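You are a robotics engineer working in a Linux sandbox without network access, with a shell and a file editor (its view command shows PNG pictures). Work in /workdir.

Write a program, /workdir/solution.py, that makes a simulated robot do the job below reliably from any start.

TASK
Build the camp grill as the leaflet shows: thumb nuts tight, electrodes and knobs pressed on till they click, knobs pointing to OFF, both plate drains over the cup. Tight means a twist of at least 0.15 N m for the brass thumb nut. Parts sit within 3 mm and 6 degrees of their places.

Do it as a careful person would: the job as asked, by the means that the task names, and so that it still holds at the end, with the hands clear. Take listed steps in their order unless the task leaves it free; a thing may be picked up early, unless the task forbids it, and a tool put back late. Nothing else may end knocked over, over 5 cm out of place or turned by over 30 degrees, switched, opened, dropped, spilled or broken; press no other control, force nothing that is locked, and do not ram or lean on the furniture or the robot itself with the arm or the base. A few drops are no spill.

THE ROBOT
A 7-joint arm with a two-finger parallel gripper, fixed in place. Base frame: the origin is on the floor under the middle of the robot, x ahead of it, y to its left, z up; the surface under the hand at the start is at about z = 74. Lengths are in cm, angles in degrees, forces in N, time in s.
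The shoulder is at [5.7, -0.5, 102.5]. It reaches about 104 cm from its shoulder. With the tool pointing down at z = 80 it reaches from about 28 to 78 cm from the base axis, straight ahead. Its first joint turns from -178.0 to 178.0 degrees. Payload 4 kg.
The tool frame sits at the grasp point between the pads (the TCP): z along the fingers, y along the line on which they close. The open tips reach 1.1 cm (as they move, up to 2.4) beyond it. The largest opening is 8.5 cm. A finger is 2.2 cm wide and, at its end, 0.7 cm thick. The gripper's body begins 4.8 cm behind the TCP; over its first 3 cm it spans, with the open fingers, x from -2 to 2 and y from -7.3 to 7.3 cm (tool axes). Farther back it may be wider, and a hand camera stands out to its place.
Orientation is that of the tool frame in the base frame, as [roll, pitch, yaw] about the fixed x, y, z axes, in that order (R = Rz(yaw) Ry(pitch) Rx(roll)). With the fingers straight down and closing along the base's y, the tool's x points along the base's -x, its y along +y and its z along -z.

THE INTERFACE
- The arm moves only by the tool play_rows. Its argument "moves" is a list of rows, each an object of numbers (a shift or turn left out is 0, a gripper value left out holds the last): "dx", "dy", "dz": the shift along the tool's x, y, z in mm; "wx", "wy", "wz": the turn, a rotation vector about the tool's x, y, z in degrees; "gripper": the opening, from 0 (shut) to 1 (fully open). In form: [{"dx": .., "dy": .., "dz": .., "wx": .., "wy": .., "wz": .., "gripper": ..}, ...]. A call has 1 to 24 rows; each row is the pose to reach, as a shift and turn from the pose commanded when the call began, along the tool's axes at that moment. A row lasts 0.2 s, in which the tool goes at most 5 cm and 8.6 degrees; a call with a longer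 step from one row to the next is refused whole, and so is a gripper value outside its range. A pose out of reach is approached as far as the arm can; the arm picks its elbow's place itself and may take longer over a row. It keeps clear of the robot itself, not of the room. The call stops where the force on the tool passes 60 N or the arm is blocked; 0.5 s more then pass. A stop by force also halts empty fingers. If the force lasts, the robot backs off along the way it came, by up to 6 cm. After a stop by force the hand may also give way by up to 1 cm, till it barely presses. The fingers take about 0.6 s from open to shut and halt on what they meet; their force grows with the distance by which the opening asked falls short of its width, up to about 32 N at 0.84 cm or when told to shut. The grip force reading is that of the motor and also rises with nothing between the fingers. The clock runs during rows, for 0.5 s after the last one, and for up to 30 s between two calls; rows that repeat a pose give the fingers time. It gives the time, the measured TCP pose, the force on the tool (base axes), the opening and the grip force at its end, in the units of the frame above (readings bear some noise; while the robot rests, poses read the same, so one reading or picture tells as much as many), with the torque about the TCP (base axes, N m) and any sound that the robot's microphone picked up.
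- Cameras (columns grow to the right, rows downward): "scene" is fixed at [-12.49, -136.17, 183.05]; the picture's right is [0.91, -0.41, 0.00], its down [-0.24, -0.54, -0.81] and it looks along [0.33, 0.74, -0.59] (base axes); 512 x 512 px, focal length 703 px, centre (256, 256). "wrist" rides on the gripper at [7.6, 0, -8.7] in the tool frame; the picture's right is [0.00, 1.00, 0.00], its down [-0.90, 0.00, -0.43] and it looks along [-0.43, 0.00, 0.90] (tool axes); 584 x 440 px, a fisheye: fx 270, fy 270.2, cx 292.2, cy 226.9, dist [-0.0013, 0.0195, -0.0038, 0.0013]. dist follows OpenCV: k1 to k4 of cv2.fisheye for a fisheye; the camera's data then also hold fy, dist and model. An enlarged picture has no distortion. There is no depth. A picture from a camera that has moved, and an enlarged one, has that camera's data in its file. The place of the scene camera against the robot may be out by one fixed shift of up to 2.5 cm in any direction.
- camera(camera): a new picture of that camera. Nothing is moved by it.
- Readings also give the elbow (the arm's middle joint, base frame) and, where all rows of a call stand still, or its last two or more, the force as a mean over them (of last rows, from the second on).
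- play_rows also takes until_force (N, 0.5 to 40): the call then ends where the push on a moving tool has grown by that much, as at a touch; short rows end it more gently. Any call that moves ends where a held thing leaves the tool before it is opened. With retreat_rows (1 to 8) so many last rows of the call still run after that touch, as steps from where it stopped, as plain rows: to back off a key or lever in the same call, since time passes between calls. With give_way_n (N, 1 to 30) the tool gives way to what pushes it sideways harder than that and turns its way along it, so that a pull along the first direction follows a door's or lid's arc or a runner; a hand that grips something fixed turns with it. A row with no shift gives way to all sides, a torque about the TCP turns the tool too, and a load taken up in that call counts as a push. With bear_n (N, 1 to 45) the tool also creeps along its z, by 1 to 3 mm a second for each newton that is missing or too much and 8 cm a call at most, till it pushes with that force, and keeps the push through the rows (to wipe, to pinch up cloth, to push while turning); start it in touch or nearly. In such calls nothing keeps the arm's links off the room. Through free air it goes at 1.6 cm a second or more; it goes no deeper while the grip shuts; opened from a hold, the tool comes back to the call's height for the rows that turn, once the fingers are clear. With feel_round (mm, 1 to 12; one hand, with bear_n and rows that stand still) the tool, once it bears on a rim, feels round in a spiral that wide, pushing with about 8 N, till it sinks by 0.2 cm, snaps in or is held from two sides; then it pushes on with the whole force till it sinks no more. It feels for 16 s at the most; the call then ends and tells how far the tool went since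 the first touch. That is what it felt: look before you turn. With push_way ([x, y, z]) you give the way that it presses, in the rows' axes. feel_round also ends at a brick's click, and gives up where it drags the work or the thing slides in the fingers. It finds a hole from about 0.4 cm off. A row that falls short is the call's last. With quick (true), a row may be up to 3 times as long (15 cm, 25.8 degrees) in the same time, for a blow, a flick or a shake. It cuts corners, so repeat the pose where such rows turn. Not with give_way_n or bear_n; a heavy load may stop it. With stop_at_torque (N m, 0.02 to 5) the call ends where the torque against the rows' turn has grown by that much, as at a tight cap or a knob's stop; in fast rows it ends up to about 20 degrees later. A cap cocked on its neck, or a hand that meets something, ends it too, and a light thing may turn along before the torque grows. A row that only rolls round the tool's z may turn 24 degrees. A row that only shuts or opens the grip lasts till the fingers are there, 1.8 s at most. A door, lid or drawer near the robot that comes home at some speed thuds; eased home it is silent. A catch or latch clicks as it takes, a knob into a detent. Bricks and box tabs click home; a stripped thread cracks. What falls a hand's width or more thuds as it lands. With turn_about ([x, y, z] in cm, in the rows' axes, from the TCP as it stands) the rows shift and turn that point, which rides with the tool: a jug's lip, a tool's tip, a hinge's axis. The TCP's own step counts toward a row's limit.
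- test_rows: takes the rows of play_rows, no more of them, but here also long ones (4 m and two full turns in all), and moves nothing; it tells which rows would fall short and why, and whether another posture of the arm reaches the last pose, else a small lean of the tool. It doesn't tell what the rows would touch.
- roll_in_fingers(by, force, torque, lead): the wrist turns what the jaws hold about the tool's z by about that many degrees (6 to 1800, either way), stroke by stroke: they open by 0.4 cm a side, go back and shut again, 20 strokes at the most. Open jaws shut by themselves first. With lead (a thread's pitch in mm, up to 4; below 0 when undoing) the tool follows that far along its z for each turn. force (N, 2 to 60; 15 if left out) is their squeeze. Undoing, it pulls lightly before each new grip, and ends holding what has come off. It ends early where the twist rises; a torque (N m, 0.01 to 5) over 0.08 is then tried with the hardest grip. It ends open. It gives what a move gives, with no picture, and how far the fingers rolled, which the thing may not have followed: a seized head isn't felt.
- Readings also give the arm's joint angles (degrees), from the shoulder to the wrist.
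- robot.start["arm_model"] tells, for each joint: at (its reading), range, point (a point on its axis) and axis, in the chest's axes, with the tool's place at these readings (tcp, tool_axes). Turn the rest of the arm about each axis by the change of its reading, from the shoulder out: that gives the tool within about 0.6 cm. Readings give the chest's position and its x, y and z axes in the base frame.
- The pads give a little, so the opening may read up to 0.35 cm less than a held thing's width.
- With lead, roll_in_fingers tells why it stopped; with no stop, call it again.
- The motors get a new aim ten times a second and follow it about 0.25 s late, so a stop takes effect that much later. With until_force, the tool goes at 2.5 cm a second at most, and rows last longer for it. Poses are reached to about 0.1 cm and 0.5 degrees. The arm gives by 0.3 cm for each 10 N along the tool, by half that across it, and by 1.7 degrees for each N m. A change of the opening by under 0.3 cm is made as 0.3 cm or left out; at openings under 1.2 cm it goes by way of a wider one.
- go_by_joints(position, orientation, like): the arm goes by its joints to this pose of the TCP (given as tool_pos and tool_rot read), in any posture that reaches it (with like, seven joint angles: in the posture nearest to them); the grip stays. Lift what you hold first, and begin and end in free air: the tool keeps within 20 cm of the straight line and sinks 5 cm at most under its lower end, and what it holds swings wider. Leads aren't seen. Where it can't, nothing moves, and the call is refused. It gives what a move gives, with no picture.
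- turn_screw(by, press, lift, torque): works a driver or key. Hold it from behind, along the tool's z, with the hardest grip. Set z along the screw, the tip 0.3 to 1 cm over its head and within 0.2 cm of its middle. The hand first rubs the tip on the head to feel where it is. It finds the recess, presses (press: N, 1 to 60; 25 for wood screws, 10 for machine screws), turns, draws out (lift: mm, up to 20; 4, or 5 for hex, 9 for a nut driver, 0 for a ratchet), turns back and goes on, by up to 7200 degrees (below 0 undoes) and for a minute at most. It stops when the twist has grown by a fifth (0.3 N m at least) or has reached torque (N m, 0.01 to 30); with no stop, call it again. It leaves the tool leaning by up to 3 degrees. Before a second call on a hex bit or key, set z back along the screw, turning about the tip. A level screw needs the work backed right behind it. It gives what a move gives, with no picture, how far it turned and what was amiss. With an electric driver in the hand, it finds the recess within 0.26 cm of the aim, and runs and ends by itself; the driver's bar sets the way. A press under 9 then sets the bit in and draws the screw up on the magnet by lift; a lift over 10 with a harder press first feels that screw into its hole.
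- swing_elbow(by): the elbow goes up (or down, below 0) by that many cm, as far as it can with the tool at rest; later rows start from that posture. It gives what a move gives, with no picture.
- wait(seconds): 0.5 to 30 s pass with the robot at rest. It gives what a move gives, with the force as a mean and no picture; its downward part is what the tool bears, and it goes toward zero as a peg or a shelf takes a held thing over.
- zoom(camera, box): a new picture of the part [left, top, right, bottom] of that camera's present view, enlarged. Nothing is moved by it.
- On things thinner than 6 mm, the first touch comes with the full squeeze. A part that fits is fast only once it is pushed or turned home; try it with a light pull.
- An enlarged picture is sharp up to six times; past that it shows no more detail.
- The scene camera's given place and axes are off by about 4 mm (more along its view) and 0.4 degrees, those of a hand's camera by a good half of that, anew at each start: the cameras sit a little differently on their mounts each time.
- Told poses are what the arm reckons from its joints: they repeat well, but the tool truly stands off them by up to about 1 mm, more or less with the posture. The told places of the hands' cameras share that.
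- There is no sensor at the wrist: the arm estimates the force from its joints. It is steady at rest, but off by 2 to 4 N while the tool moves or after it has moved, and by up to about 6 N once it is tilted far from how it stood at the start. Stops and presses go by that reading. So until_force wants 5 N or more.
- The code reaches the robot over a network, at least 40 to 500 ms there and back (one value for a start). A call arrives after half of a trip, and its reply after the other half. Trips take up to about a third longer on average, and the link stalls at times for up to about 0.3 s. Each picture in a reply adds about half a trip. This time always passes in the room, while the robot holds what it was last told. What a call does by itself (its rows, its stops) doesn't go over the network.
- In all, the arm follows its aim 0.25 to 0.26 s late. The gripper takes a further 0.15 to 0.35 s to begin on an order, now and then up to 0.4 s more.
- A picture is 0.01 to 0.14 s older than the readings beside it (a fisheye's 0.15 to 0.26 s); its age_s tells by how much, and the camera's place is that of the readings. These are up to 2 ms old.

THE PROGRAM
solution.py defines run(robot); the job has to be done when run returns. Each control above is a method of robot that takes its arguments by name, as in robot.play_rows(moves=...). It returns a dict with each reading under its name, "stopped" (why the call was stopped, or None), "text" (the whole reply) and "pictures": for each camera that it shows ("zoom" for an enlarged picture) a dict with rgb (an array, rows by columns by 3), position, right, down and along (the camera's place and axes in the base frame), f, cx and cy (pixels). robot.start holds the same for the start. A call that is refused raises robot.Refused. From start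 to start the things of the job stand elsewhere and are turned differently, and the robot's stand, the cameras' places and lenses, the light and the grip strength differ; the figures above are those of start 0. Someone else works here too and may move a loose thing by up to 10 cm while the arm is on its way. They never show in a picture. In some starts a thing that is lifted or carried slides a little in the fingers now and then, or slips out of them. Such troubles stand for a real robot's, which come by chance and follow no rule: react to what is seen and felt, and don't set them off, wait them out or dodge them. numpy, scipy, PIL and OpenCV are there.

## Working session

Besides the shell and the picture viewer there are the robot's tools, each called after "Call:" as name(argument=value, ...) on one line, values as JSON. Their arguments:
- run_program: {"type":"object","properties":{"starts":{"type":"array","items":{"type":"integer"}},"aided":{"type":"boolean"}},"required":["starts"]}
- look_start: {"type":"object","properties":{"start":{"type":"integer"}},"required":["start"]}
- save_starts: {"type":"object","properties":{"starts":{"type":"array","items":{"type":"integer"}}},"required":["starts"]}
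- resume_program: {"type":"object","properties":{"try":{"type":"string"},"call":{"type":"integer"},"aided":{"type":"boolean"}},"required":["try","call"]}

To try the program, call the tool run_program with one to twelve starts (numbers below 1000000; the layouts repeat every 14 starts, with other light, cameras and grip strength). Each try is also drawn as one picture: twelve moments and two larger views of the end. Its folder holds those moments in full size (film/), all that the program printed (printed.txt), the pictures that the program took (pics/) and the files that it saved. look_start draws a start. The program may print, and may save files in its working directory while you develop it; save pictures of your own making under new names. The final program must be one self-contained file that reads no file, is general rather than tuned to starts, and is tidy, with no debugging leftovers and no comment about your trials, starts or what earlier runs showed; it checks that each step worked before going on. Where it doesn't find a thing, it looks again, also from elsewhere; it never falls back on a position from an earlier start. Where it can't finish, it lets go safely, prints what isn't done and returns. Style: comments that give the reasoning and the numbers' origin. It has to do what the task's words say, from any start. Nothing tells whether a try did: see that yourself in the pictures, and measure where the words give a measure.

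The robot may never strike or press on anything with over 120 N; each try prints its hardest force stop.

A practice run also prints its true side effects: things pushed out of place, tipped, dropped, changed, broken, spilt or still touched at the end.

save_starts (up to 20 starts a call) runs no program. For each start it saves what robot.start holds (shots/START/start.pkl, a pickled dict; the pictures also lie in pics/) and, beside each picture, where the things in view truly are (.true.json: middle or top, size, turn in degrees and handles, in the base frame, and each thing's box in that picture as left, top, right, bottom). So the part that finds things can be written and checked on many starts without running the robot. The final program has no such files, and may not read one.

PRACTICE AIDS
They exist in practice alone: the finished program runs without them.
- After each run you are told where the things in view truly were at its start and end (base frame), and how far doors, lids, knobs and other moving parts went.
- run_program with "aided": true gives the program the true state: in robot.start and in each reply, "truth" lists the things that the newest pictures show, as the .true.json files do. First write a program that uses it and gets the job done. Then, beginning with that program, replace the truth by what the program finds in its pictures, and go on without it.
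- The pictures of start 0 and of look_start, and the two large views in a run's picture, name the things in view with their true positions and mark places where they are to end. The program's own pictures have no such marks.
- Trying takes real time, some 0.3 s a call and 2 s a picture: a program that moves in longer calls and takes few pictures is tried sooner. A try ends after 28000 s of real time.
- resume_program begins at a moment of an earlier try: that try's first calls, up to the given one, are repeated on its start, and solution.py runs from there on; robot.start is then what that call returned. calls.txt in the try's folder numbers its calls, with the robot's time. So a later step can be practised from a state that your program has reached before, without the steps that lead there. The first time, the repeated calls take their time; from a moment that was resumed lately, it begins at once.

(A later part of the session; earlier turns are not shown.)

```bash
cd /workdir && cat src/c_arm.py; sed -n 1,200p src/d_finder.py
```

```text
# ---------------------------------------------------------------- the arm

class Trouble(Exception):
    """A step did not work out; the caller may look again and retry."""


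class Kinematics:
    """The arm as two links in an upright plane with the elbow up, used to plan only poses that it can take."""

    def __init__(self, start):
        model = start['arm_model']
        chest = pose(np.array(start['chest axes']).T, start['chest position'])
        points, axes = apply(chest, model['point']), unit(np.array(model['axis']) @ chest[:3, :3].T)
        self.limits = np.array(model['range'])
        self.column = points[0] * [1, 1, 0]
        self.shoulder = self.column + points[1, 2] * EZ
        self.upper, self.fore = abs((points[3] - points[1]) @ axes[2]), abs((points[5] - points[3]) @ axes[4])
        self.hand = abs((apply(chest, model['tcp']) - points[5]) @ axes[6])

    def polar(self, T):
        """A tool pose as bearing, radius and height about the first joint, lean (2) and the camera's heading.

        Straight lines in these numbers go round the robot and never cross the last joint's end stop.
        """
        bearing = heading(T[:3, 3] - self.column)
        R = rot(EZ, -bearing) @ T[:3, :3]
        lean = align(-EZ, R[:, 2])
        radius = np.linalg.norm((T[:3, 3] - self.column)[:2])
        return np.array([bearing, radius, T[2, 3], *rotvec(lean)[:2], heading(lean.T @ R[:, 0])])

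    def from_polar(self, v):
        lean = Rotation.from_rotvec([v[3], v[4], 0], degrees=True).as_matrix()
        return pose(rot(EZ, v[0]) @ lean @ hand_down(v[5]), self.column + v[1] * towards(v[0]) + v[2] * EZ)

    def joints(self, T):
        """The joint angles for a tool pose, or None where the wrist is out of the links' reach."""
        wrist = T[:3, 3] - self.hand * T[:3, 2] - self.shoulder
        span = np.linalg.norm(wrist)
        if not abs(self.upper - self.fore) < span < self.upper + self.fore:
            return None
        elbow = np.degrees(np.arccos((span ** 2 - self.upper ** 2 - self.fore ** 2) / (2 * self.upper * self.fore)))
        shoulder = angle(wrist, EZ) - np.degrees(np.arccos((span ** 2 + self.upper ** 2 - self.fore ** 2) / (2 * self.upper * span)))
        R = (rot(EZ, heading(wrist)) @ rot(EY, shoulder + elbow)).T @ T[:3, :3]
        return np.array([heading(wrist), shoulder, 0, elbow, -heading(R[:, 2]), angle(R[:, 2], EZ), heading(R[2])])

    def ease(self, T):
        """How many degrees the tightest joint has left; the elbow should also stay bent by 15 degrees, and ahead of the shoulder."""
        joints = self.joints(T)
        if joints is None:
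            return -99.0
        turn = self.polar(T)[5]
        joints[6] = turn + wrap(joints[6] - turn)
        # The arm may hold its elbow out sideways, which takes up some of the last joint's range.
        return min(np.min([joints - self.limits[:, 0], self.limits[:, 1] - joints] - 8 * np.eye(7)[6]),
                   joints[1], joints[3] - 15, 100 - abs(joints[4]), 176 - abs(turn))


class Arm:
    """Moves between poses of the TCP, and pictures from the hand."""

    def __init__(self, robot):
        self.robot = robot
        self.model = Kinematics(robot.start)
        self.mount = np.eye(4)  # the camera's error on its mount
        self.holding = 0.0  # the width of what is held
        self.clicked = False
        self.read(robot.start)
        self.lens = Picture(robot.start['pictures']['wrist'])
        self.camera = inv(self.pose) @ self.lens.told

    def read(self, reply, aim=None):
        self.reply = reply
        self.pose = pose(Rotation.from_euler('xyz', reply['tool_rot'], degrees=True).as_matrix(), reply['tool_pos'])
        self.width = reply['grip_width']
        self.clicked |= any(line.startswith('heard') and ('snap' in line or 'click' in line) for line in reply['text'].splitlines())
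        # Rows count from the pose last commanded, which differs from the one read while something pushes on the hand.
        self.aim = self.pose if aim is None else aim

    def play(self, poses, opening=None, **options):
        moves = []
        for T in poses:
            step = inv(self.aim) @ T
            moves.append(dict(zip(('dx', 'dy', 'dz', 'wx', 'wy', 'wz'), np.r_[10 * step[:3, 3], rotvec(step)].round(4).tolist())))
            if opening is not None:
                moves[-1]['gripper'] = float(np.clip(opening / FULL_OPENING, 0, 1))
        reply = self.robot.play_rows(moves=moves, **options)
        self.read(reply, None if reply['stopped'] or 'out of reach' in reply['text'] or 'bear_n' in options else poses[-1])
        if self.holding and ('left the tool' in reply['text'] or self.width < 0.4 * self.holding):
            self.holding = 0.0
            raise Trouble('it slipped out of the fingers')
        return reply

    def follow(self, path, speed=1.0, opening=None, strict=True):
        """Goes through free air along finely spaced poses, gathering and losing speed over three rows."""
        # A row may be 5 cm and 8.6 degrees long; a tenth is kept in hand for the arm's own errors.
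        rows = np.cumsum([0] + [max(np.linalg.norm((b - a)[:3, 3]) / 4.5, np.linalg.norm(rotvec(inv(a) @ b)) / 7.6) / speed + 1e-6
                                for a, b in zip(path, path[1:])])
        cuts = np.linspace(0, rows[-1], int(rows[-1] // 17) + 2)
        for start, end in zip(cuts, cuts[1:]):
            count = next(n for n in range(1, 99) if sum(min(1, (i + 1) / 3, (n - i) / 3) for i in range(n)) >= end - start)
            steps = np.cumsum([min(1, (i + 1) / 3, (count - i) / 3) for i in range(count)])
            places = np.interp(start + steps / steps[-1] * (end - start), rows, np.arange(len(path)))
            poses = [between(path[int(x)], path[min(int(x) + 1, len(path) - 1)], x % 1) for x in places]
            reply = self.play(poses + poses[-1:] * int(end == rows[-1]), opening)
            if reply['stopped'] or (strict and 'out of reach' in reply['text']):
                raise Trouble(f"the arm was stopped on its way: {reply['stopped'] or 'out of reach'}")
        # The joints stick and slip by some 0.4 mm about the command, anew in each move, so only a share of a small error lasts.
        self.aim = between(self.aim, self.pose, 0.4 if near(self.aim, self.pose, 0.25, 1) else 1)

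    def go(self, T, speed=1.0, strict=True):
        self.follow([between(self.aim, T, t) for t in np.linspace(0, 1, 25)], speed, strict=strict)

    def push(self, T, force, pace):
        """Goes straight on, by `pace` cm a row, till the push has grown by `force`."""
        start = self.aim
        count = int(np.clip(max(np.linalg.norm((T - start)[:3, 3]) / pace, np.linalg.norm(rotvec(inv(start) @ T)) / 6) + 1, 1, 23))
        stopped = self.play([between(start, T, (i + 1) / count) for i in range(count)], until_force=force)['stopped']
        if stopped:  # the command then lies on the line, as far along as the tool got
            way = (T - start)[:3, 3]
            self.aim = between(start, T, (self.pose - start)[:3, 3] @ way / (way @ way + 1e-4))
        return stopped

    def touch(self, T, force=6.0, pace=0.45):
        """Goes straight on till something is in the way; returns by how many cm it fell short.

        The force reading wanders by 4 N, so a stop counts only if a second push gets no further.
        """
        way, short = unit((T - self.pose)[:3, 3]), np.inf
        while True:
            stopped = self.push(T, force, pace)
            before, short = short, float((T - self.pose)[:3, 3] @ way)
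            if not stopped or short < 0.12 or before - short < 0.12:
                return short
            pace = min(pace, 0.2)

    def drag(self, path):
        """Bears down with 7 N and draws the hand along a level path; sideways it gives way well before the box would slide, at 15 N."""
        path, places = [shifted(T, (self.aim - path[0])[:3, 3]) for T in path], np.linspace(0, len(path) - 1.001, 21)
        self.play(path[:1] * 2 + [between(*path[int(x):int(x) + 2], x % 1) for x in places],
                  bear_n=7, give_way_n=9, push_way=(-self.aim[2, :3]).tolist())

    def grip(self, opening):
        self.holding = 0.0
        self.play([self.aim], opening)

    def raise_elbow(self):
        """The arm lets its elbow drift sideways as the hand rolls; upright, it has the reach that was planned for."""
        if abs(self.reply['joint angles'][2]) > 25:
            self.read(self.robot.swing_elbow(by=30))

    def reset(self, T):
        """Goes to a pose by the joints, which brings the elbow back into the upright plane."""
        self.read(self.robot.go_by_joints(position=T[:3, 3].tolist(), like=self.model.joints(T).tolist(),
                                          orientation=Rotation.from_matrix(T[:3, :3]).as_euler('xyz', degrees=True).tolist()))

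    def look(self, points=None):
        """A wrist picture, enlarged round these points if there are any."""
        if points is None:
            data = self.robot.camera(camera='wrist')['pictures']['wrist']
        else:
            self.lens.told, self.lens.mount = self.pose @ self.camera, self.mount
            pixels, size = self.lens.pixel(points), np.array(self.lens.rgb.shape[1::-1])
            low, high = (np.clip(x, 0.12 * size, 0.88 * size) for x in (pixels.min(0), pixels.max(0)))
            half = np.maximum((high - low) / 2 + 6, size / 12)  # more than six times shows no more detail
            box = np.r_[np.maximum((low + high) / 2 - half, 0), np.minimum((low + high) / 2 + half, size)]
            data = self.robot.zoom(camera='wrist', box=box.tolist())['pictures']['zoom']
        picture = Picture(data, self.mount)
        # The camera's told place has an error of its own that does not turn with the hand; taken from the TCP's, it has none but the mount's.
        picture.told[:3, 3] = apply(self.pose, self.camera[:3, 3])
        picture.blockers = [(hand_shape(round(self.width, 1)), self.pose, 0.08)]
        return picture


# ---------------------------------------------------------------- finding things by colour, in views laid flat

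def ramp(x, low, high):
    return np.clip((x - low) / (high - low), 0, 1)


def outline_of(picture, solids, T):
    """A mask of the pixels that these solids cover."""
    mask = np.zeros(picture.rgb.shape[:2], np.uint8)
    for solid in solids:
        ends = solid.corners[:, None], solid.corners[None]
        points = np.concatenate([(ends[0] + (ends[1] - ends[0]) * t).reshape(-1, 3) for t in (0.25, 0.5, 1)]) \
            if len(solid.corners) <= 12 else solid.corners
        cv2.fillConvexPoly(mask, cv2.convexHull(picture.pixel(apply(T, points)).clip(-3000, 3000).astype(np.int32)), 1)
    return mask


def covered_by(picture, shape, T, margin):
    """A mask of the pixels within a margin of a shape, which may reach behind the camera; every third ray is tested."""
    rows, columns = np.indices(picture.rgb.shape[:2])[:, 1::3, 1::3]
    far = picture.eye + 200 * picture.ray(np.c_[columns.ravel(), rows.ravel()])
    mask = shape.hides(apply(inv(T), far), apply(inv(T), picture.eye)).reshape(rows.shape).astype(np.uint8)
    return cv2.dilate(cv2.resize(mask, picture.rgb.shape[1::-1]), np.ones((2 * margin + 1,) * 2)) > 0


def log_colours(picture):
    r, g, b = np.log(picture.rgb.astype(np.float32) + 3).transpose(2, 0, 1)
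    return g, r - g, b - g


def wood_colour(pictures):
    """The table's colour: that of the lighter half of all warm pixels, as the floor is of a darker wood."""
    g, red, blue = np.concatenate([np.reshape(log_colours(p), (3, -1))[:, ::7] for p in pictures], axis=1)
    warm = (red - blue > 0.45) & (blue < -0.25)
    warm &= g >= np.median(g[warm])
    return np.median([g[warm], red[warm], blue[warm]], axis=1)


def colours_of(picture, shown, wood):
    """Each pixel's share in a few colour classes, judged against the table's wood so that light and cast drop out.

    In logarithms against that wood, anything grey has 0.4 more blue and 0.2 less red than green,
    the box's paint 0.45 less red, brass 0.2 to 0.6 less blue, and the black plates 1.1 less of all.
    """
    g, red, blue = (a - float(b) for a, b in zip(log_colours(picture), wood))
    weight = (shown & (abs(red) < 0.08) & (abs(blue) < 0.1)) * np.exp(5 * g).clip(0, 1.5)
    near = [cv2.blur(cv2.blur(x, (81, 81)), (81, 81)) for x in (weight * g, weight)]
    light = g - near[0] / (near[1] + 0.02)
    detail = g - cv2.blur(g, (11, 11))
    neutral, brass, dim = ramp(blue, 0.13, 0.28), ramp(-blue, 0.07, 0.22) * ramp(-red, -0.3, -0.2), ramp(-light, 0.4, 0.75)
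    green = ramp(-red, 0.28, 0.38) * ramp(-blue, -0.5, -0.4)
    return {'wood': (1 - neutral) * (1 - brass) * (1 - dim) * ramp(-red, -0.16, -0.08), 'brass': brass, 'green': green,
            'neutral': neutral * (1 - green), 'grey': neutral * (1 - green) * (1 - dim), 'dark': dim * ramp(blue, 0.05, 0.2) * (1 - green),
            'white': neutral * ramp(light, -0.1, 0.12), 'red': ramp(red, 0.12, 0.35),
            'hole': ramp(-detail, 0.15, 0.5), 'shade': cv2.dilate(ramp(-cv2.blur(detail, (2, 2)), 0.04, 0.15), np.ones((3, 3))) * (1 - neutral),
            'shine': ramp(detail, 0.05, 0.3) * ramp(blue, 0.05, 0.2), 'brightness': g}


def coloured(pictures, wood):
    for picture in pictures:
        picture.colours = colours_of(picture, True, wood)
    return pictures


def patch(x0, x1, y0, y1, count=4):
    return np.array([(x, y) for x in np.linspace(x0, x1, count) for y in np.linspace(y0, y1, count)])


def frame(x, y0, y1):
    return np.array([p for p in patch(-x, x, y0, y1, 7) if abs(p[0]) == x or p[1] in (y0, y1)])


def ring(r, y=0.0):
    return circle(0, y, 0, r, 12)[:, :2]


def flanks(x, y0, y1):
    return np.array([(s * x, y) for s in (-1, 1) for y in np.linspace(y0, y1, 8)])


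def rails(half, *ys):
    return np.array([(x, y) for x in np.linspace(-half, half, 12) for y in ys])


# How each thing looks from above: the height at which to lay the views flat, the step of the search (cm, degrees),
# and regions of its own frame with the colour that they show (~ for "anything but"). The first one holds the origin.
LOOKS = {
    'box': (5.0, 1.0, 6, [('neutral', patch(-13, 13, -4, 10)), ('green', patch(-14, -4, -11.5, -7)), ('green', patch(4, 14, -11.5, -7))]),
    'leaflet': (0.3, 0.5, 3, [('grey', rails(20, 0.5)), ('grey', patch(-19, 19, 1, 9, 7)), ('~neutral', rails(20, -0.9))]),
    'plate': (2.0, 0.75, 6, [('dark', patch(-6.9, 6.9, -7.6, 8.8, 7)), ('~dark', frame(8.9, -9.6, 10.8))]),
    'tent': (1.4, 0.5, 10, [('neutral', patch(-2, 2, -4.3, 4.3)), ('dark', patch(-2, 2, -4.3, 4.3)), ('~neutral', frame(3.2, -5.7, 5.7))]),
    'knob': (2.7, 0.25, 10, [('neutral', patch(-1, 1, -1, 0.1)), ('red', patch(-0.1, 0.1, 0.55, 0.9, 2)), ('dark', patch(-0.2, 0.2, -1.3, 0, 3)),
                             ('grey', flanks(1.15, -0.5, 0.5))]),
    'burner': (1.3, 0.25, 4, [('neutral', patch(-0.3, 0.3, -5.5, 6.6, 9)), ('~neutral', flanks(1.8, -6, 6.5)), ('~neutral', patch(0, 0, 8, 8.5, 2))]),
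    'cup': (3.5, 0.25, 10, [('neutral', patch(-2.4, 2.4, -1.5, 1.5)), ('~neutral', frame(3.6, -2.7, 2.7)), ('shine', frame(2.66, -1.76, 1.76))]),
    'full rack': (8.55, 0.25, 2, [('shine', rails(4.3, 0)), ('shine', rails(4.3, RACK_PITCH)), ('shine', rails(7.2, -RACK_PITCH)),
                               ('~shine', rails(4.3, -4.4, -2.6, -0.9, 0.9, 2.6, 4.4)), ('~shine', flanks(7, 0, 0))]),
    'back guard': (8.55, 0.25, 2, [('shine', rails(7.2, 0)), ('~shine', rails(7.2, -0.9, 0.9))]),
    'side guard': (8.55, 0.25, 3, [('shine', rails(4.3, 0)), ('~shine', rails(4.3, -0.9, 0.9)), ('~shine', flanks(7, -0.1, 0.1))]),
    'block': (1.8, 0.25, 5, [('wood', patch(-1.2, 1.2, -1.2, 1.2)), ('hole', ring(0.12) + (BLOCK_HOLE_X, 0)), ('hole', ring(0.12) - (BLOCK_HOLE_X, 0)),
                             ('wood', frame(3.5, -1.3, 1.3))]),
    'cradle': (0.8, 0.5, 6, [('wood', patch(-4.4, 4.4, -5.4, 5.4, 6)), ('~shade', patch(-3, 3, -1.2, 1.2)), ('shade', frame(5.1, -6.1, 6.1)),
                             ('shade', rails(4.2, -3.5, -2.5)), ('shade', rails(4.2, 2.5, 3.5))]),
    'nut': (1.7, 0.25, 360, [('brass', ring(0.7)), ('~brass', ring(2.2)), ('~neutral', ring(0.8))]),
    'electrode': (0.9, 0.25, 15, [('white', patch(-0.3, 0.3, 0.25, 1.5)), ('~neutral', flanks(1.3, -1, 2)), ('neutral', patch(0, 0, -0.8, -0.2, 3)),
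                                  ('~white', ring(2.6, 0.5))]),
}
CELL = 0.25


class Overview:
    """Wrist pictures of a stretch of the table, from which things are picked out one by one."""

    def __init__(self, pictures, low, high, level, wood):
        self.pictures, self.low, self.level = pictures, np.array(low[:2], float), level
        self.size = np.ceil(np.subtract(high[:2], low[:2])).astype(int)
        self.shown = []
        for picture in pictures:
            rows, columns = np.indices(picture.rgb.shape[:2])
            # A fisheye picture is black beyond about 64 degrees from its axis.
            shown = np.hypot(columns - picture.centre[0], rows - picture.centre[1]) < (9 if picture.dist is None else 1.08) * picture.focal[0]
            for shape, T, _ in picture.blockers:
                shown &= ~covered_by(picture, shape, T, 3)
            self.shown.append(shown)
            picture.colours = colours_of(picture, shown, wood)
        self.area = np.ones(self.size * round(1 / CELL), bool)

    def remove(self, thing):
        """Blanks a thing that is accounted for, so that no other is found in its place."""
        for picture, shown in zip(self.pictures, self.shown):
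            picture.blockers.append((thing.shape, thing.pose, 0))
            covered = cv2.findNonZero(outline_of(picture, thing.shape.solids, thing.pose))
            if covered is not None:
                shown &= cv2.dilate(cv2.fillConvexPoly(np.zeros(shown.shape, np.uint8), cv2.convexHull(covered), 1), np.ones((5, 5))) == 0

    def flat(self, names, height):
        """Maps (x by y) of these colours at a height over the table; near and steep views count most."""
        x, y = np.meshgrid(*(a + 0.5 + np.arange(n) for a, n in zip(self.low, self.size)), indexing='ij')
        points = np.stack([x, y, np.full(x.shape, self.level + height)], -1)
        maps, total = {name: 0 for name in names}, 1e-4
        for picture, shown in zip(self.pictures, self.shown):
            pixels, weight = (cv2.resize(a.astype(np.float32), self.area.shape[::-1]) for a in
                              (picture.pixel(points), (40 / np.linalg.norm(points - picture.eye, axis=-1)) ** 8))
            weight = weight * picture.inside(pixels, 2) * (sample(shown.astype(np.uint8), pixels) > 0)
            total = total + weight
            maps = {name: maps[name] + weight * sample(picture.colours[name], pixels) for name in names}
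        return {name: (maps[name] / total * self.area).astype(np.float32) for name in names}

    def even_wood(self, share, step):
        maps = self.flat(['wood', 'brightness'], 0)
        steps = cv2.morphologyEx(cv2.blur(maps['brightness'], (3, 3)), cv2.MORPH_GRADIENT, np.ones((5, 5)))
        return ((maps['wood'] > share) & (steps < step)).astype(np.uint8)

    def table(self, middle):
        """The corners of the rectangle round the stretches of wood about a point; any that make it deeper than 80 cm are floor."""
        _, labels, stats, _ = cv2.connectedComponentsWithStats(cv2.morphologyEx(self.even_wood(0.6, 0.15), cv2.MORPH_OPEN, np.ones((9, 9))))
        large = 1 + np.flatnonzero(stats[1:, cv2.CC_STAT_AREA] > 300 / CELL ** 2)
        points = np.zeros((0, 2), np.float32)
        for more in sorted((np.float32(self.low + CELL * (np.argwhere(labels == i) + 0.5)) for i in large),
                           key=lambda more: np.linalg.norm(more - middle[:2], axis=1).min()):
            if not len(points) or (np.sort(cv2.minAreaRect(np.r_[points, more])[1]) < (80, 140)).all():
                points = np.r_[points, more]
        return cv2.boxPoints(cv2.minAreaRect(points)).astype(float)

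    def keep_to(self, corners):
        """Looks no more beyond the table's corners, nor beyond the arm's reach."""
        cells = np.rint((corners - self.low) / CELL)[:, ::-1].astype(np.int32)
        points = self.low + CELL * np.indices(self.area.shape).transpose(1, 2, 0)
        self.area = (cv2.fillConvexPoly(np.zeros(self.area.shape, np.uint8), cells, 1) > 0) & (np.linalg.norm(points, axis=-1) < 106)

    def bare_places(self):
        """Points 2 cm apart that are surely on the table, and for each whether it is plain wood for 3 cm round."""
        plain = cv2.erode(self.even_wood(0.7, 0.11), np.ones((25, 25)))
        inside = cv2.fillConvexPoly(0 * plain, cv2.convexHull(cv2.findNonZero(plain)), 1)[::8, ::8] > 0
        return lifted(self.low + 8 * CELL * np.argwhere(inside), self.level), plain[::8, ::8][inside] > 0

    def candidates(self, look, most):
        """The best places for a look, as (score, pose on the table)."""
        height, step, turn, regions = LOOKS[look]
        maps = self.flat({name.lstrip('~') for name, _ in regions}, height)
        stride = round(step / CELL)
        seeds = cv2.blur(maps[regions[0][0]], (5, 5))[::stride, ::stride]
        if look == 'block':
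            seeds = seeds * cv2.dilate(maps['hole'], np.ones((19, 19)))
        places = np.argwhere(seeds > 0.25 * seeds.max() + 0.01) * stride
        if not len(places):
            return []
        yaws = np.arange(0, 360, turn)
        scores = np.ones((len(places), len(yaws)), np.float32)
        for name, points in regions:
            offsets = np.array([points @ rot(EZ, yaw)[:2, :2].T for yaw in yaws]) / CELL
            live = np.nonzero(scores > 0.3 * scores.max())
            mean = np.concatenate([sample(maps[name.lstrip('~')], (places[i, None] + offsets[j])[..., ::-1]).mean(1) for i, j in
                                   zip(*(np.array_split(k, 1 + len(k) // 30000) for k in live))])
            kept = scores[live] * (1 - mean if name[0] == '~' else mean)
            scores[:] = 0
            scores[live] = kept
            if not kept.any():
```

```bash
cd /workdir && sed -n 201,400p src/d_finder.py; cat src/e_world.py
```

```text
                return []
        best, found = scores.max(1), []
        while len(found) < most and best.max() > 0:
            i = best.argmax()
            found.append((float(best[i]), flat_pose(*(self.low + CELL * (places[i] + 0.5)), self.level, yaws[scores[i].argmax()])))
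            apart = (places - places[i]) * CELL @ found[-1][1][:2, :2]
            best[(np.abs(apart) < np.abs(regions[0][1]).max(0) + 1.8).all(1)] = 0
        return found


# ---------------------------------------------------------------- from a likely place to a thing with a pose

class Thing:
    def __init__(self, kind, T):
        self.kind, self.shape, self.pose = kind, SHAPES[kind], T
        self.placed = False
        self.fallen = False  # it may lie any way
        self.mishaps = 0
        self.parts = [self]

    @property
    def middle(self):
        return apply(self.pose, self.shape.middle)

    @property
    def corners(self):
        return apply(self.pose, self.shape.corners)

    def freedom(self, shift, turn):
        """How it may be off while it rests: burners also slope and roll a little; guards lean 3 degrees, and slide in their slots."""
        own = {'burner': [(0, 0, 0.06, 0, 0, 0), (0, 0, 0, 2, 0, 0), (0, 0, 0, 0, 4, 0)],
               'guard': [(0, -0.21, 0, 3, 0, 0), (0.6, 0, 0, 0, 0, 0)]}.get(self.kind.split()[-1], np.zeros((0, 6)))
        return np.r_[on_table(shift, turn), in_axes(self.pose, own)]


def in_axes(T, twists):
    return (np.reshape(twists, (-1, 2, 3)) @ T[:3, :3].T).reshape(-1, 6)


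LYING = pose(rot(EX, -90), (0, 0, 0.65))  # an electrode on its side, pin along y
HALF_TURNS = [flat_pose(0, 0, 0, yaw) for yaw in (0, 180)]
IN_RACK = [('rack', np.eye(4))] + [(kind, flat_pose(0, i * RACK_PITCH, RACK_FLOOR))
                                   for i, kind in ((-1, 'back guard'), (0, 'side guard'), (1, 'side guard'))]

# What a look may turn out to be: kinds with their poses in the look's frame.
READINGS = {
    'plate': [(kind, flat_pose(0, 0.6, 0, yaw) @ flat_pose(0, -0.6, 0)) for kind in ('flat plate', 'ribbed plate') for yaw in (0, 90, 180, 270)],
    'full rack': [('full rack', turn) for turn in HALF_TURNS],
    'back guard': [('back guard', flat_pose(0, 0, RACK_FLOOR))],
    'side guard': [('side guard', flat_pose(0, 0, RACK_FLOOR))],
    'burner': [('burner', flat_pose(0, 0.3, 0) @ turn @ rest) for turn in HALF_TURNS for rest in (flat_pose(0, 0, 0.9), pose(rot(EX, 4), (0, 0, 1.5)))],
    'nut': [('nut', flat_pose(0, 0, 0, yaw)) for yaw in (0, 30)],
    'electrode': [('electrode', flat_pose(0, 0.9, 0) @ turn @ flat_pose(0, -0.9, 0) @ LYING) for turn in HALF_TURNS],
}
# How far a look's place and turn may be off (cm, degrees): long things slide along their look.
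VAGUE = {'box': (0.8, 3), 'leaflet': (1.5, 2), 'plate': (0.6, 3), 'burner': (0.7, 2), 'full rack': (0.7, 2), 'nut': (0.3, 12),
         'knob': (0.3, 12), 'electrode': (0.3, 10)}
OUTLINE = {'plate': lambda p: (np.abs(p[:, 2] - 1.3) > 0.25) | (np.abs(p[:, 0]) > 6.2) | (p[:, 1] < -7)}  # all but the faint ribs


def lifted(points, z):
    return np.c_[points, np.full(len(points), z)]


# Small spots that tell a thing's front from its back, and the plates apart: drain lip, brass ring, pointer, shank.
SIGNS = {
    'flat plate': [('dark', lifted(patch(5.3, 6.7, -9.2, -8.7), 1.12))],
    'ribbed plate': [('dark', lifted(patch(-6.7, -5.3, -9.2, -8.7), 1.12))],
    'burner': [('~neutral', lifted(patch(-0.2, 0.2, -6.8, -6.45), 0.92)), ('neutral', lifted(flanks(0.7, 4.4, 6.4), 0.22))],
    'knob': [('red', lifted(patch(-0.08, 0.08, 0.55, 0.95), 2.77))],
    'electrode': [('neutral', lifted(patch(-0.1, 0.1, -0.34, -0.34), -0.6)), ('neutral', lifted(patch(-0.1, 0.1, -0.34, -0.34), -0.9)),
                  ('~neutral', lifted(flanks(0.35, -0.1, -0.1), 2.5))],
}


def signs_shown(thing, pictures, signs=SIGNS):
    """A factor from 0.2 to 1 for each of the thing's signs; a sign that no picture shows counts half."""
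    factor = 1.0
    for name, spots in signs.get(thing.kind, ()):
        seen, points = [0.5], apply(thing.pose, spots)
        for picture in pictures:
            pixels = picture.pixel(points)
            free = picture.inside(pixels) & ~picture.blocked(points) & ~thing.shape.hides(spots, apply(inv(thing.pose), picture.eye))
            seen += list(sample(picture.colours[name.lstrip('~')], pixels[None])[0][free])
        factor *= 0.2 + 0.8 * (1 - np.mean(seen) if name[0] == '~' else np.mean(seen))
    if 'plate' in thing.kind:
        # The ribs are faint: from afar a fifth of their edges show, against a thirtieth by chance on the flat plate.
        ribs = ramp(support([Edges(SHAPES['ribbed plate'], thing.pose, p, 0, 900, lambda q: ~OUTLINE['plate'](q)) for p in pictures[:3]]), 0.04, 0.13)
        factor *= 0.3 + 0.7 * (ribs if thing.kind == 'ribbed plate' else 1 - ribs)
    return factor


def best_views(pictures, thing, most):
    middle = thing.middle[None]
    views = [p for p in pictures if p.inside(p.pixel(middle), 8)[0] and not p.blocked(middle)[0]]
    return sorted(views, key=lambda p: np.linalg.norm(p.eye - middle))[:most]


def recognise(overview, look, count):
    """The best `count` things with this look, by their colours and by how their edges fit, each with its score."""
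    found = []
    for colour, T in overview.candidates(look, count + 2):
        if len(found) >= count and colour < 0.5 * found[count - 1][2]:
            break
        tried = []
        for kind, rest in READINGS.get(look, [(look, np.eye(4))]):
            thing = Thing(kind, T @ rest)
            views = best_views(overview.pictures, thing, 4)
            thing.pose, shown = fit(thing.shape, thing.pose, views[:3], thing.freedom(*VAGUE.get(look, (0.4, 5))), keep=OUTLINE.get(look))
            tried.append((shown * signs_shown(thing, views), shown, thing))
        with_signs, shown, thing = max(tried, key=lambda x: x[0])
        # From afar, an electrode's thin shank hardly shows: it may choose between the readings, but not speak against both.
        found.append(((shown if look == 'electrode' else with_signs) * np.sqrt(colour), thing, colour))
    chosen = []
    for score, thing, _ in sorted(found, key=lambda x: -x[0]):
        if all(np.linalg.norm((thing.middle - other.middle)[:2]) > 1.5 for _, other in chosen):
            chosen.append((score, thing))
    return chosen[:count]


# ---------------------------------------------------------------- what stands where, and what the hand may touch

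def cloud(shape, spacing):
    """Points all over a shape, from the lines between the corners of each solid."""
    points = []
    for solid in shape.solids:
        corners = solid.corners[::1 + len(solid.corners) // 40]
        shares = np.linspace(0, 1, int(2 * solid.radius / spacing) + 2)[:, None, None, None]
        points.append((corners[:, None] * shares + corners[None] * (1 - shares)).reshape(-1, 3))
    points = np.concatenate(points)
    first = np.unique(np.floor(points / spacing), axis=0, return_index=True)[1]
    return np.r_[points[first], shape.corners]


@functools.lru_cache(64)
def finger_cloud(opening):
    return cloud(Shape(hand_shape(opening).solids[1:], (), 5.0), 0.45)


@functools.lru_cache(16)
def thing_cloud(kind):
    return cloud(SHAPES[kind], 1.5)


WRIST_CLOUD = cloud(WRIST, 1.5)


class Relief:
    """The height of everything on the table, as maps in which the things are grown sideways by a few margins."""
    CELL, LOW, SIZE = 0.2, np.array([-60.0, -120.0]), (950, 1200)
    MARGINS = (0.8, 0.4, 0.0)

    def __init__(self, things, edge):
        self.level = level = edge[2, 3]
        heights = np.full(self.SIZE, level, np.float32)
        # In front of the table there is open air, but for the robot's stand, whose corners are 22 cm from its middle.
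        air = apply(edge, [(-82, 0, 0), (82, 0, 0), (82, -45, 0), (-82, -45, 0)])
        cv2.fillConvexPoly(heights, np.int32(self.cells(air)[:, ::-1]), level - 20)
        cv2.circle(heights, self.cells(np.zeros(2))[::-1].tolist(), round(28 / self.CELL), level, -1)
        for thing in things:
            for solid in thing.shape.solids:
                cells = (apply(thing.pose, solid.corners)[:, :2] - self.LOW) / self.CELL
                (i0, j0), (i1, j1) = np.clip([cells.min(0), cells.max(0) + 2], 0, self.SIZE).astype(int)
                normals = solid.planes[:, :3] @ thing.pose[:3, :3].T
                room = (normals @ thing.pose[:3, 3] - solid.planes[:, 3] + 0.03
                        - (self.LOW + self.CELL * np.mgrid[i0:i1, j0:j1].transpose(1, 2, 0)) @ normals[:, :2].T)
                slope = np.where(np.abs(normals[:, 2]) < 1e-4, 1e-4, normals[:, 2])
                top, bottom = (room / slope)[..., slope > 0].min(-1), (room / slope)[..., slope < 0].max(-1)
                heights[i0:i1, j0:j1] = np.maximum(heights[i0:i1, j0:j1], np.where(top > bottom, top, 0))
        self.maps = {margin: cv2.dilate(heights, cv2.getStructuringElement(cv2.MORPH_ELLIPSE, (2 * round(margin / self.CELL) + 1,) * 2))
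                     for margin in (*self.MARGINS, 1.6)}

    def cells(self, points):
        return np.clip(np.rint((points[..., :2] - self.LOW) / self.CELL), 0, np.subtract(self.SIZE, 1)).astype(int)

    def under(self, points, margin):
        cells = self.cells(points)
        return self.maps[margin][cells[..., 0], cells[..., 1]]

    def above(self, points, margin):
        """How far the lowest of these points is above what lies under it."""
        return float((points[:, 2] - self.under(points, margin)).min(initial=99))

    def room(self, T, opening):
        """The margin that the fingers have round them at this pose, or None where the hand would touch."""
        wrist = apply(T, WRIST_CLOUD)
        # The low wooden stands, up to 2 cm high, may be missing from the maps.
        if self.above(wrist[wrist[:, 2] < self.level + 2], 0.8) > 5 and self.above(wrist, 0.8) > 0.2:
            fingers = apply(T, finger_cloud(round(opening, 1)))
            return next((margin for margin in self.MARGINS if self.above(fingers, margin) > -0.02), None)


# What is on the table besides the box, the large things first: they are found most surely, and hide the others.
KIT = {'leaflet': 1, 'flat plate': 1, 'ribbed plate': 1, 'back guard': 1, 'side guard': 2, 'tent': 2, 'knob': 2, 'burner': 2, 'cup': 1,
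       'block': 1, 'nut': 2, 'electrode': 2, 'cradle': 1}
GUARDS = ('back guard', 'side guard')
STANDS = ('rack', 'cradle', 'block')
# Under these scores, about a third of what the thing itself gets, a find is taken for clutter.
LIKELY = collections.defaultdict(lambda: 0.18, {'full rack': 0.06, 'side guard': 0.25, 'back guard': 0.25, 'knob': 0.1, 'cup': 0.08, 'nut': 0.12,
                                                'electrode': 0.12, 'cradle': 0.016})


class World:
    def __init__(self, box, wood, overview):
        self.box, self.level, self.wood = box, box.pose[2, 3], wood
        self.things = [box]
        self.misses = []  # places where a part was thought to be and was not
        self.strokes = []  # from where parts have been drawn, and by how much
        self.lost = {}  # for each kind, where one of it was last known to be, or may have been glimpsed
        self.table = overview.table(box.middle)
        overview.keep_to(self.table)
        self.bare, self.plain = overview.bare_places()
        # The middle of the table's edge on the robot's side, with y inward.
        near_side = min((self.table + np.roll(self.table, 1, axis=0)) / 2, key=np.linalg.norm)
        self.edge = flat_pose(*near_side, self.level, heading(self.table.mean(0) - near_side) - 90)
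        self.edge = fit(SHAPES['table edge'], self.edge, overview.pictures, in_axes(self.edge, [(0, 0.4, 0, 0, 0, 0), (0, 0, 0, 0, 0, 0.4)]))[0]

    def all(self, kind):
        return [thing for thing in self.things if thing.kind == kind]

    def loose(self, kinds):
        return [thing for thing in self.things if thing.kind in kinds and not thing.placed]

    def lacks(self, kind):
        return KIT[kind] - len(self.all(kind))

    def doubt(self, thing):
        return sum(np.linalg.norm(thing.middle - miss) < 1.5 for miss in self.misses)

    def has_tried(self, thing, by):
        """Whether much the same stroke has been made from here before; as the thing is here again, it led nowhere."""
        return any(np.linalg.norm(thing.middle - middle) < 1.2 and np.linalg.norm(by - stroke) < 1.5 for middle, stroke in self.strokes)

    def lose(self, thing):
        self.things.remove(thing)
        self.lost[thing.kind] = thing.middle

    def racked(self):
        return [guard for guard in self.loose(GUARDS) for rack in self.all('rack')
                if angle(guard.pose[:3, 2], EZ) < 10 and np.linalg.norm((guard.pose - rack.pose)[:3, 3]) < 5]

    def riders(self, base):
        return self.racked() if base.kind == 'rack' else [thing for thing in self.things if thing.placed and base is self.box]

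    def assembly(self, base):
        """The box with all that is fitted to it, as one thing; in the end little of the box itself is left to see."""
        whole = Thing(base.kind, base.pose)
        whole.parts = self.riders(base) + [base]
        if whole.parts[1:]:
            whole.shape = Shape([Solid(apply(inv(base.pose) @ part.pose, solid.rings), solid.drawn)
                                 for part in whole.parts for solid in part.shape.solids], (), 0.25)
        return whole

    def shift(self, base, T):
        """Moves the box with what is fitted to it, or the rack with its guards."""
        for thing in self.riders(base) + [base]:
            thing.pose = T @ inv(base.pose) @ thing.pose

    def on_table(self, points, margin):
        """Which points lie over the table, were it larger by a margin."""
        sides = self.table[[1, 3]] - self.table[0]
        return (np.abs((points[..., :2] - self.table.mean(0)) @ unit(sides).T) < np.linalg.norm(sides, axis=1) / 2 + margin).all(-1)

    def relief(self, *without):
        return Relief([thing for thing in self.things if thing not in without], self.edge)

    def take_stock(self, overview):
        """Adds to the list those of the missing things that an overview shows."""
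        overview.keep_to(self.table)
        for thing in self.things:
            if thing.kind not in ('rack', 'cradle'):
                overview.remove(thing)
        for kind in filter(self.lacks, KIT):
            look = 'plate' if 'plate' in kind else 'full rack' if kind == 'back guard' and self.lacks('side guard') == 2 else kind
            found = recognise(overview, look, (2 if look == 'plate' else self.lacks(kind)) + bool(self.misses))
            for score, thing in sorted(((score * 0.6 ** self.doubt(thing), thing) for score, thing in found), key=lambda x: -x[0]):
                log('found', thing.kind, thing.pose[:2, 3], heading(thing.pose[:3, 0]), score)
                if score > LIKELY[look] and self.lacks(kind if look == 'full rack' else thing.kind):
                    overview.remove(thing)
                    if look == 'full rack':
                        self.things = [t for t in self.things if t.kind != 'rack'] + [Thing(part, thing.pose @ T) for part, T in IN_RACK]
                    else:
                        self.things.append(thing)
                elif score > LIKELY[look] / 2:
                    self.lost.setdefault(kind, thing.middle)


def lowered(path, relief, points, load):
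    """The same way, no higher than need be, lest a slip end in a long fall. 4 cm still clears any loose part that is not on the maps."""
    heights = np.array([T[2, 3] for T in path])
    spare = [0] + [min(relief.above(apply(T, points), 1.6) - 1.7, apply(T, load)[:, 2].min() - relief.level - 4) for T in path[1:-1]] + [0]
    steps = np.arange(len(path))
    needed = (heights - spare - 0.8 * np.abs(steps[:, None] - steps)).max(1)  # with ramps up to what is high
    return [shifted(T, by * EZ) for T, by in zip(path, np.minimum(needed - heights, 0))]


def route(model, relief, start, goal, opening, load):
    """Finely spaced poses from start to goal: up, round the robot and down, as low and as direct as is clear.

    load holds the points of a carried thing in the tool frame.
    """
    a, b = model.polar(start), model.polar(goal)
    points = np.r_[WRIST_CLOUD, finger_cloud(round(opening, 1))[::6], load]
    # Near its ends the way may be as tight as the ends themselves are.
    ends = [(T, min(1.5, relief.above(apply(T, points), 1.6)) - 0.1) for T in (start, goal)]
    far = max(a[1], b[1])
    radii = [far] + [r for r in (far - 3, 64, 52, 42) if 40 < r < far]
    # Close to the robot the hand cannot go high, so the way may also have to slant outward.
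    ways = itertools.product((0, 1.5, 3, 6, 10, 15, 22), radii, [0] + [r for r in (33, 40) if r > min(a[1], b[1])])
    for rise, radius, inner in sorted(ways, key=lambda x: x[0] + (far - x[1]) / 2 + x[2] / 10):
        tops = [np.r_[v[0], max(inner, min(v[1], radius)), max(a[2], b[2]) + rise, v[3:]] for v in (a, b)]
        for top in tops:
            top[3:5] *= 1 if radius > min(60, far - 1) else 0.4
        stops = [a, *tops, b]
        path = [start] + [model.from_polar(u + (v - u) * t) for u, v in zip(stops, stops[1:])
                          for t in np.linspace(0, 1, int(np.abs((v - u) / [2, 1.5, 1.5, 3, 3, 6]).max()) + 2)[1:]]
        path = lowered(path, relief, points, load) if len(load) else path
        least = min(0, model.ease(start), model.ease(goal)) - 1
        if all(model.ease(T) > least and relief.above(apply(T, points), 1.6) >
               min([1.5] + [gap for end, gap in ends if np.linalg.norm((T - end)[:2, 3]) < 1]) for T in path):
            return path
    raise Trouble('there is no clear way')
```

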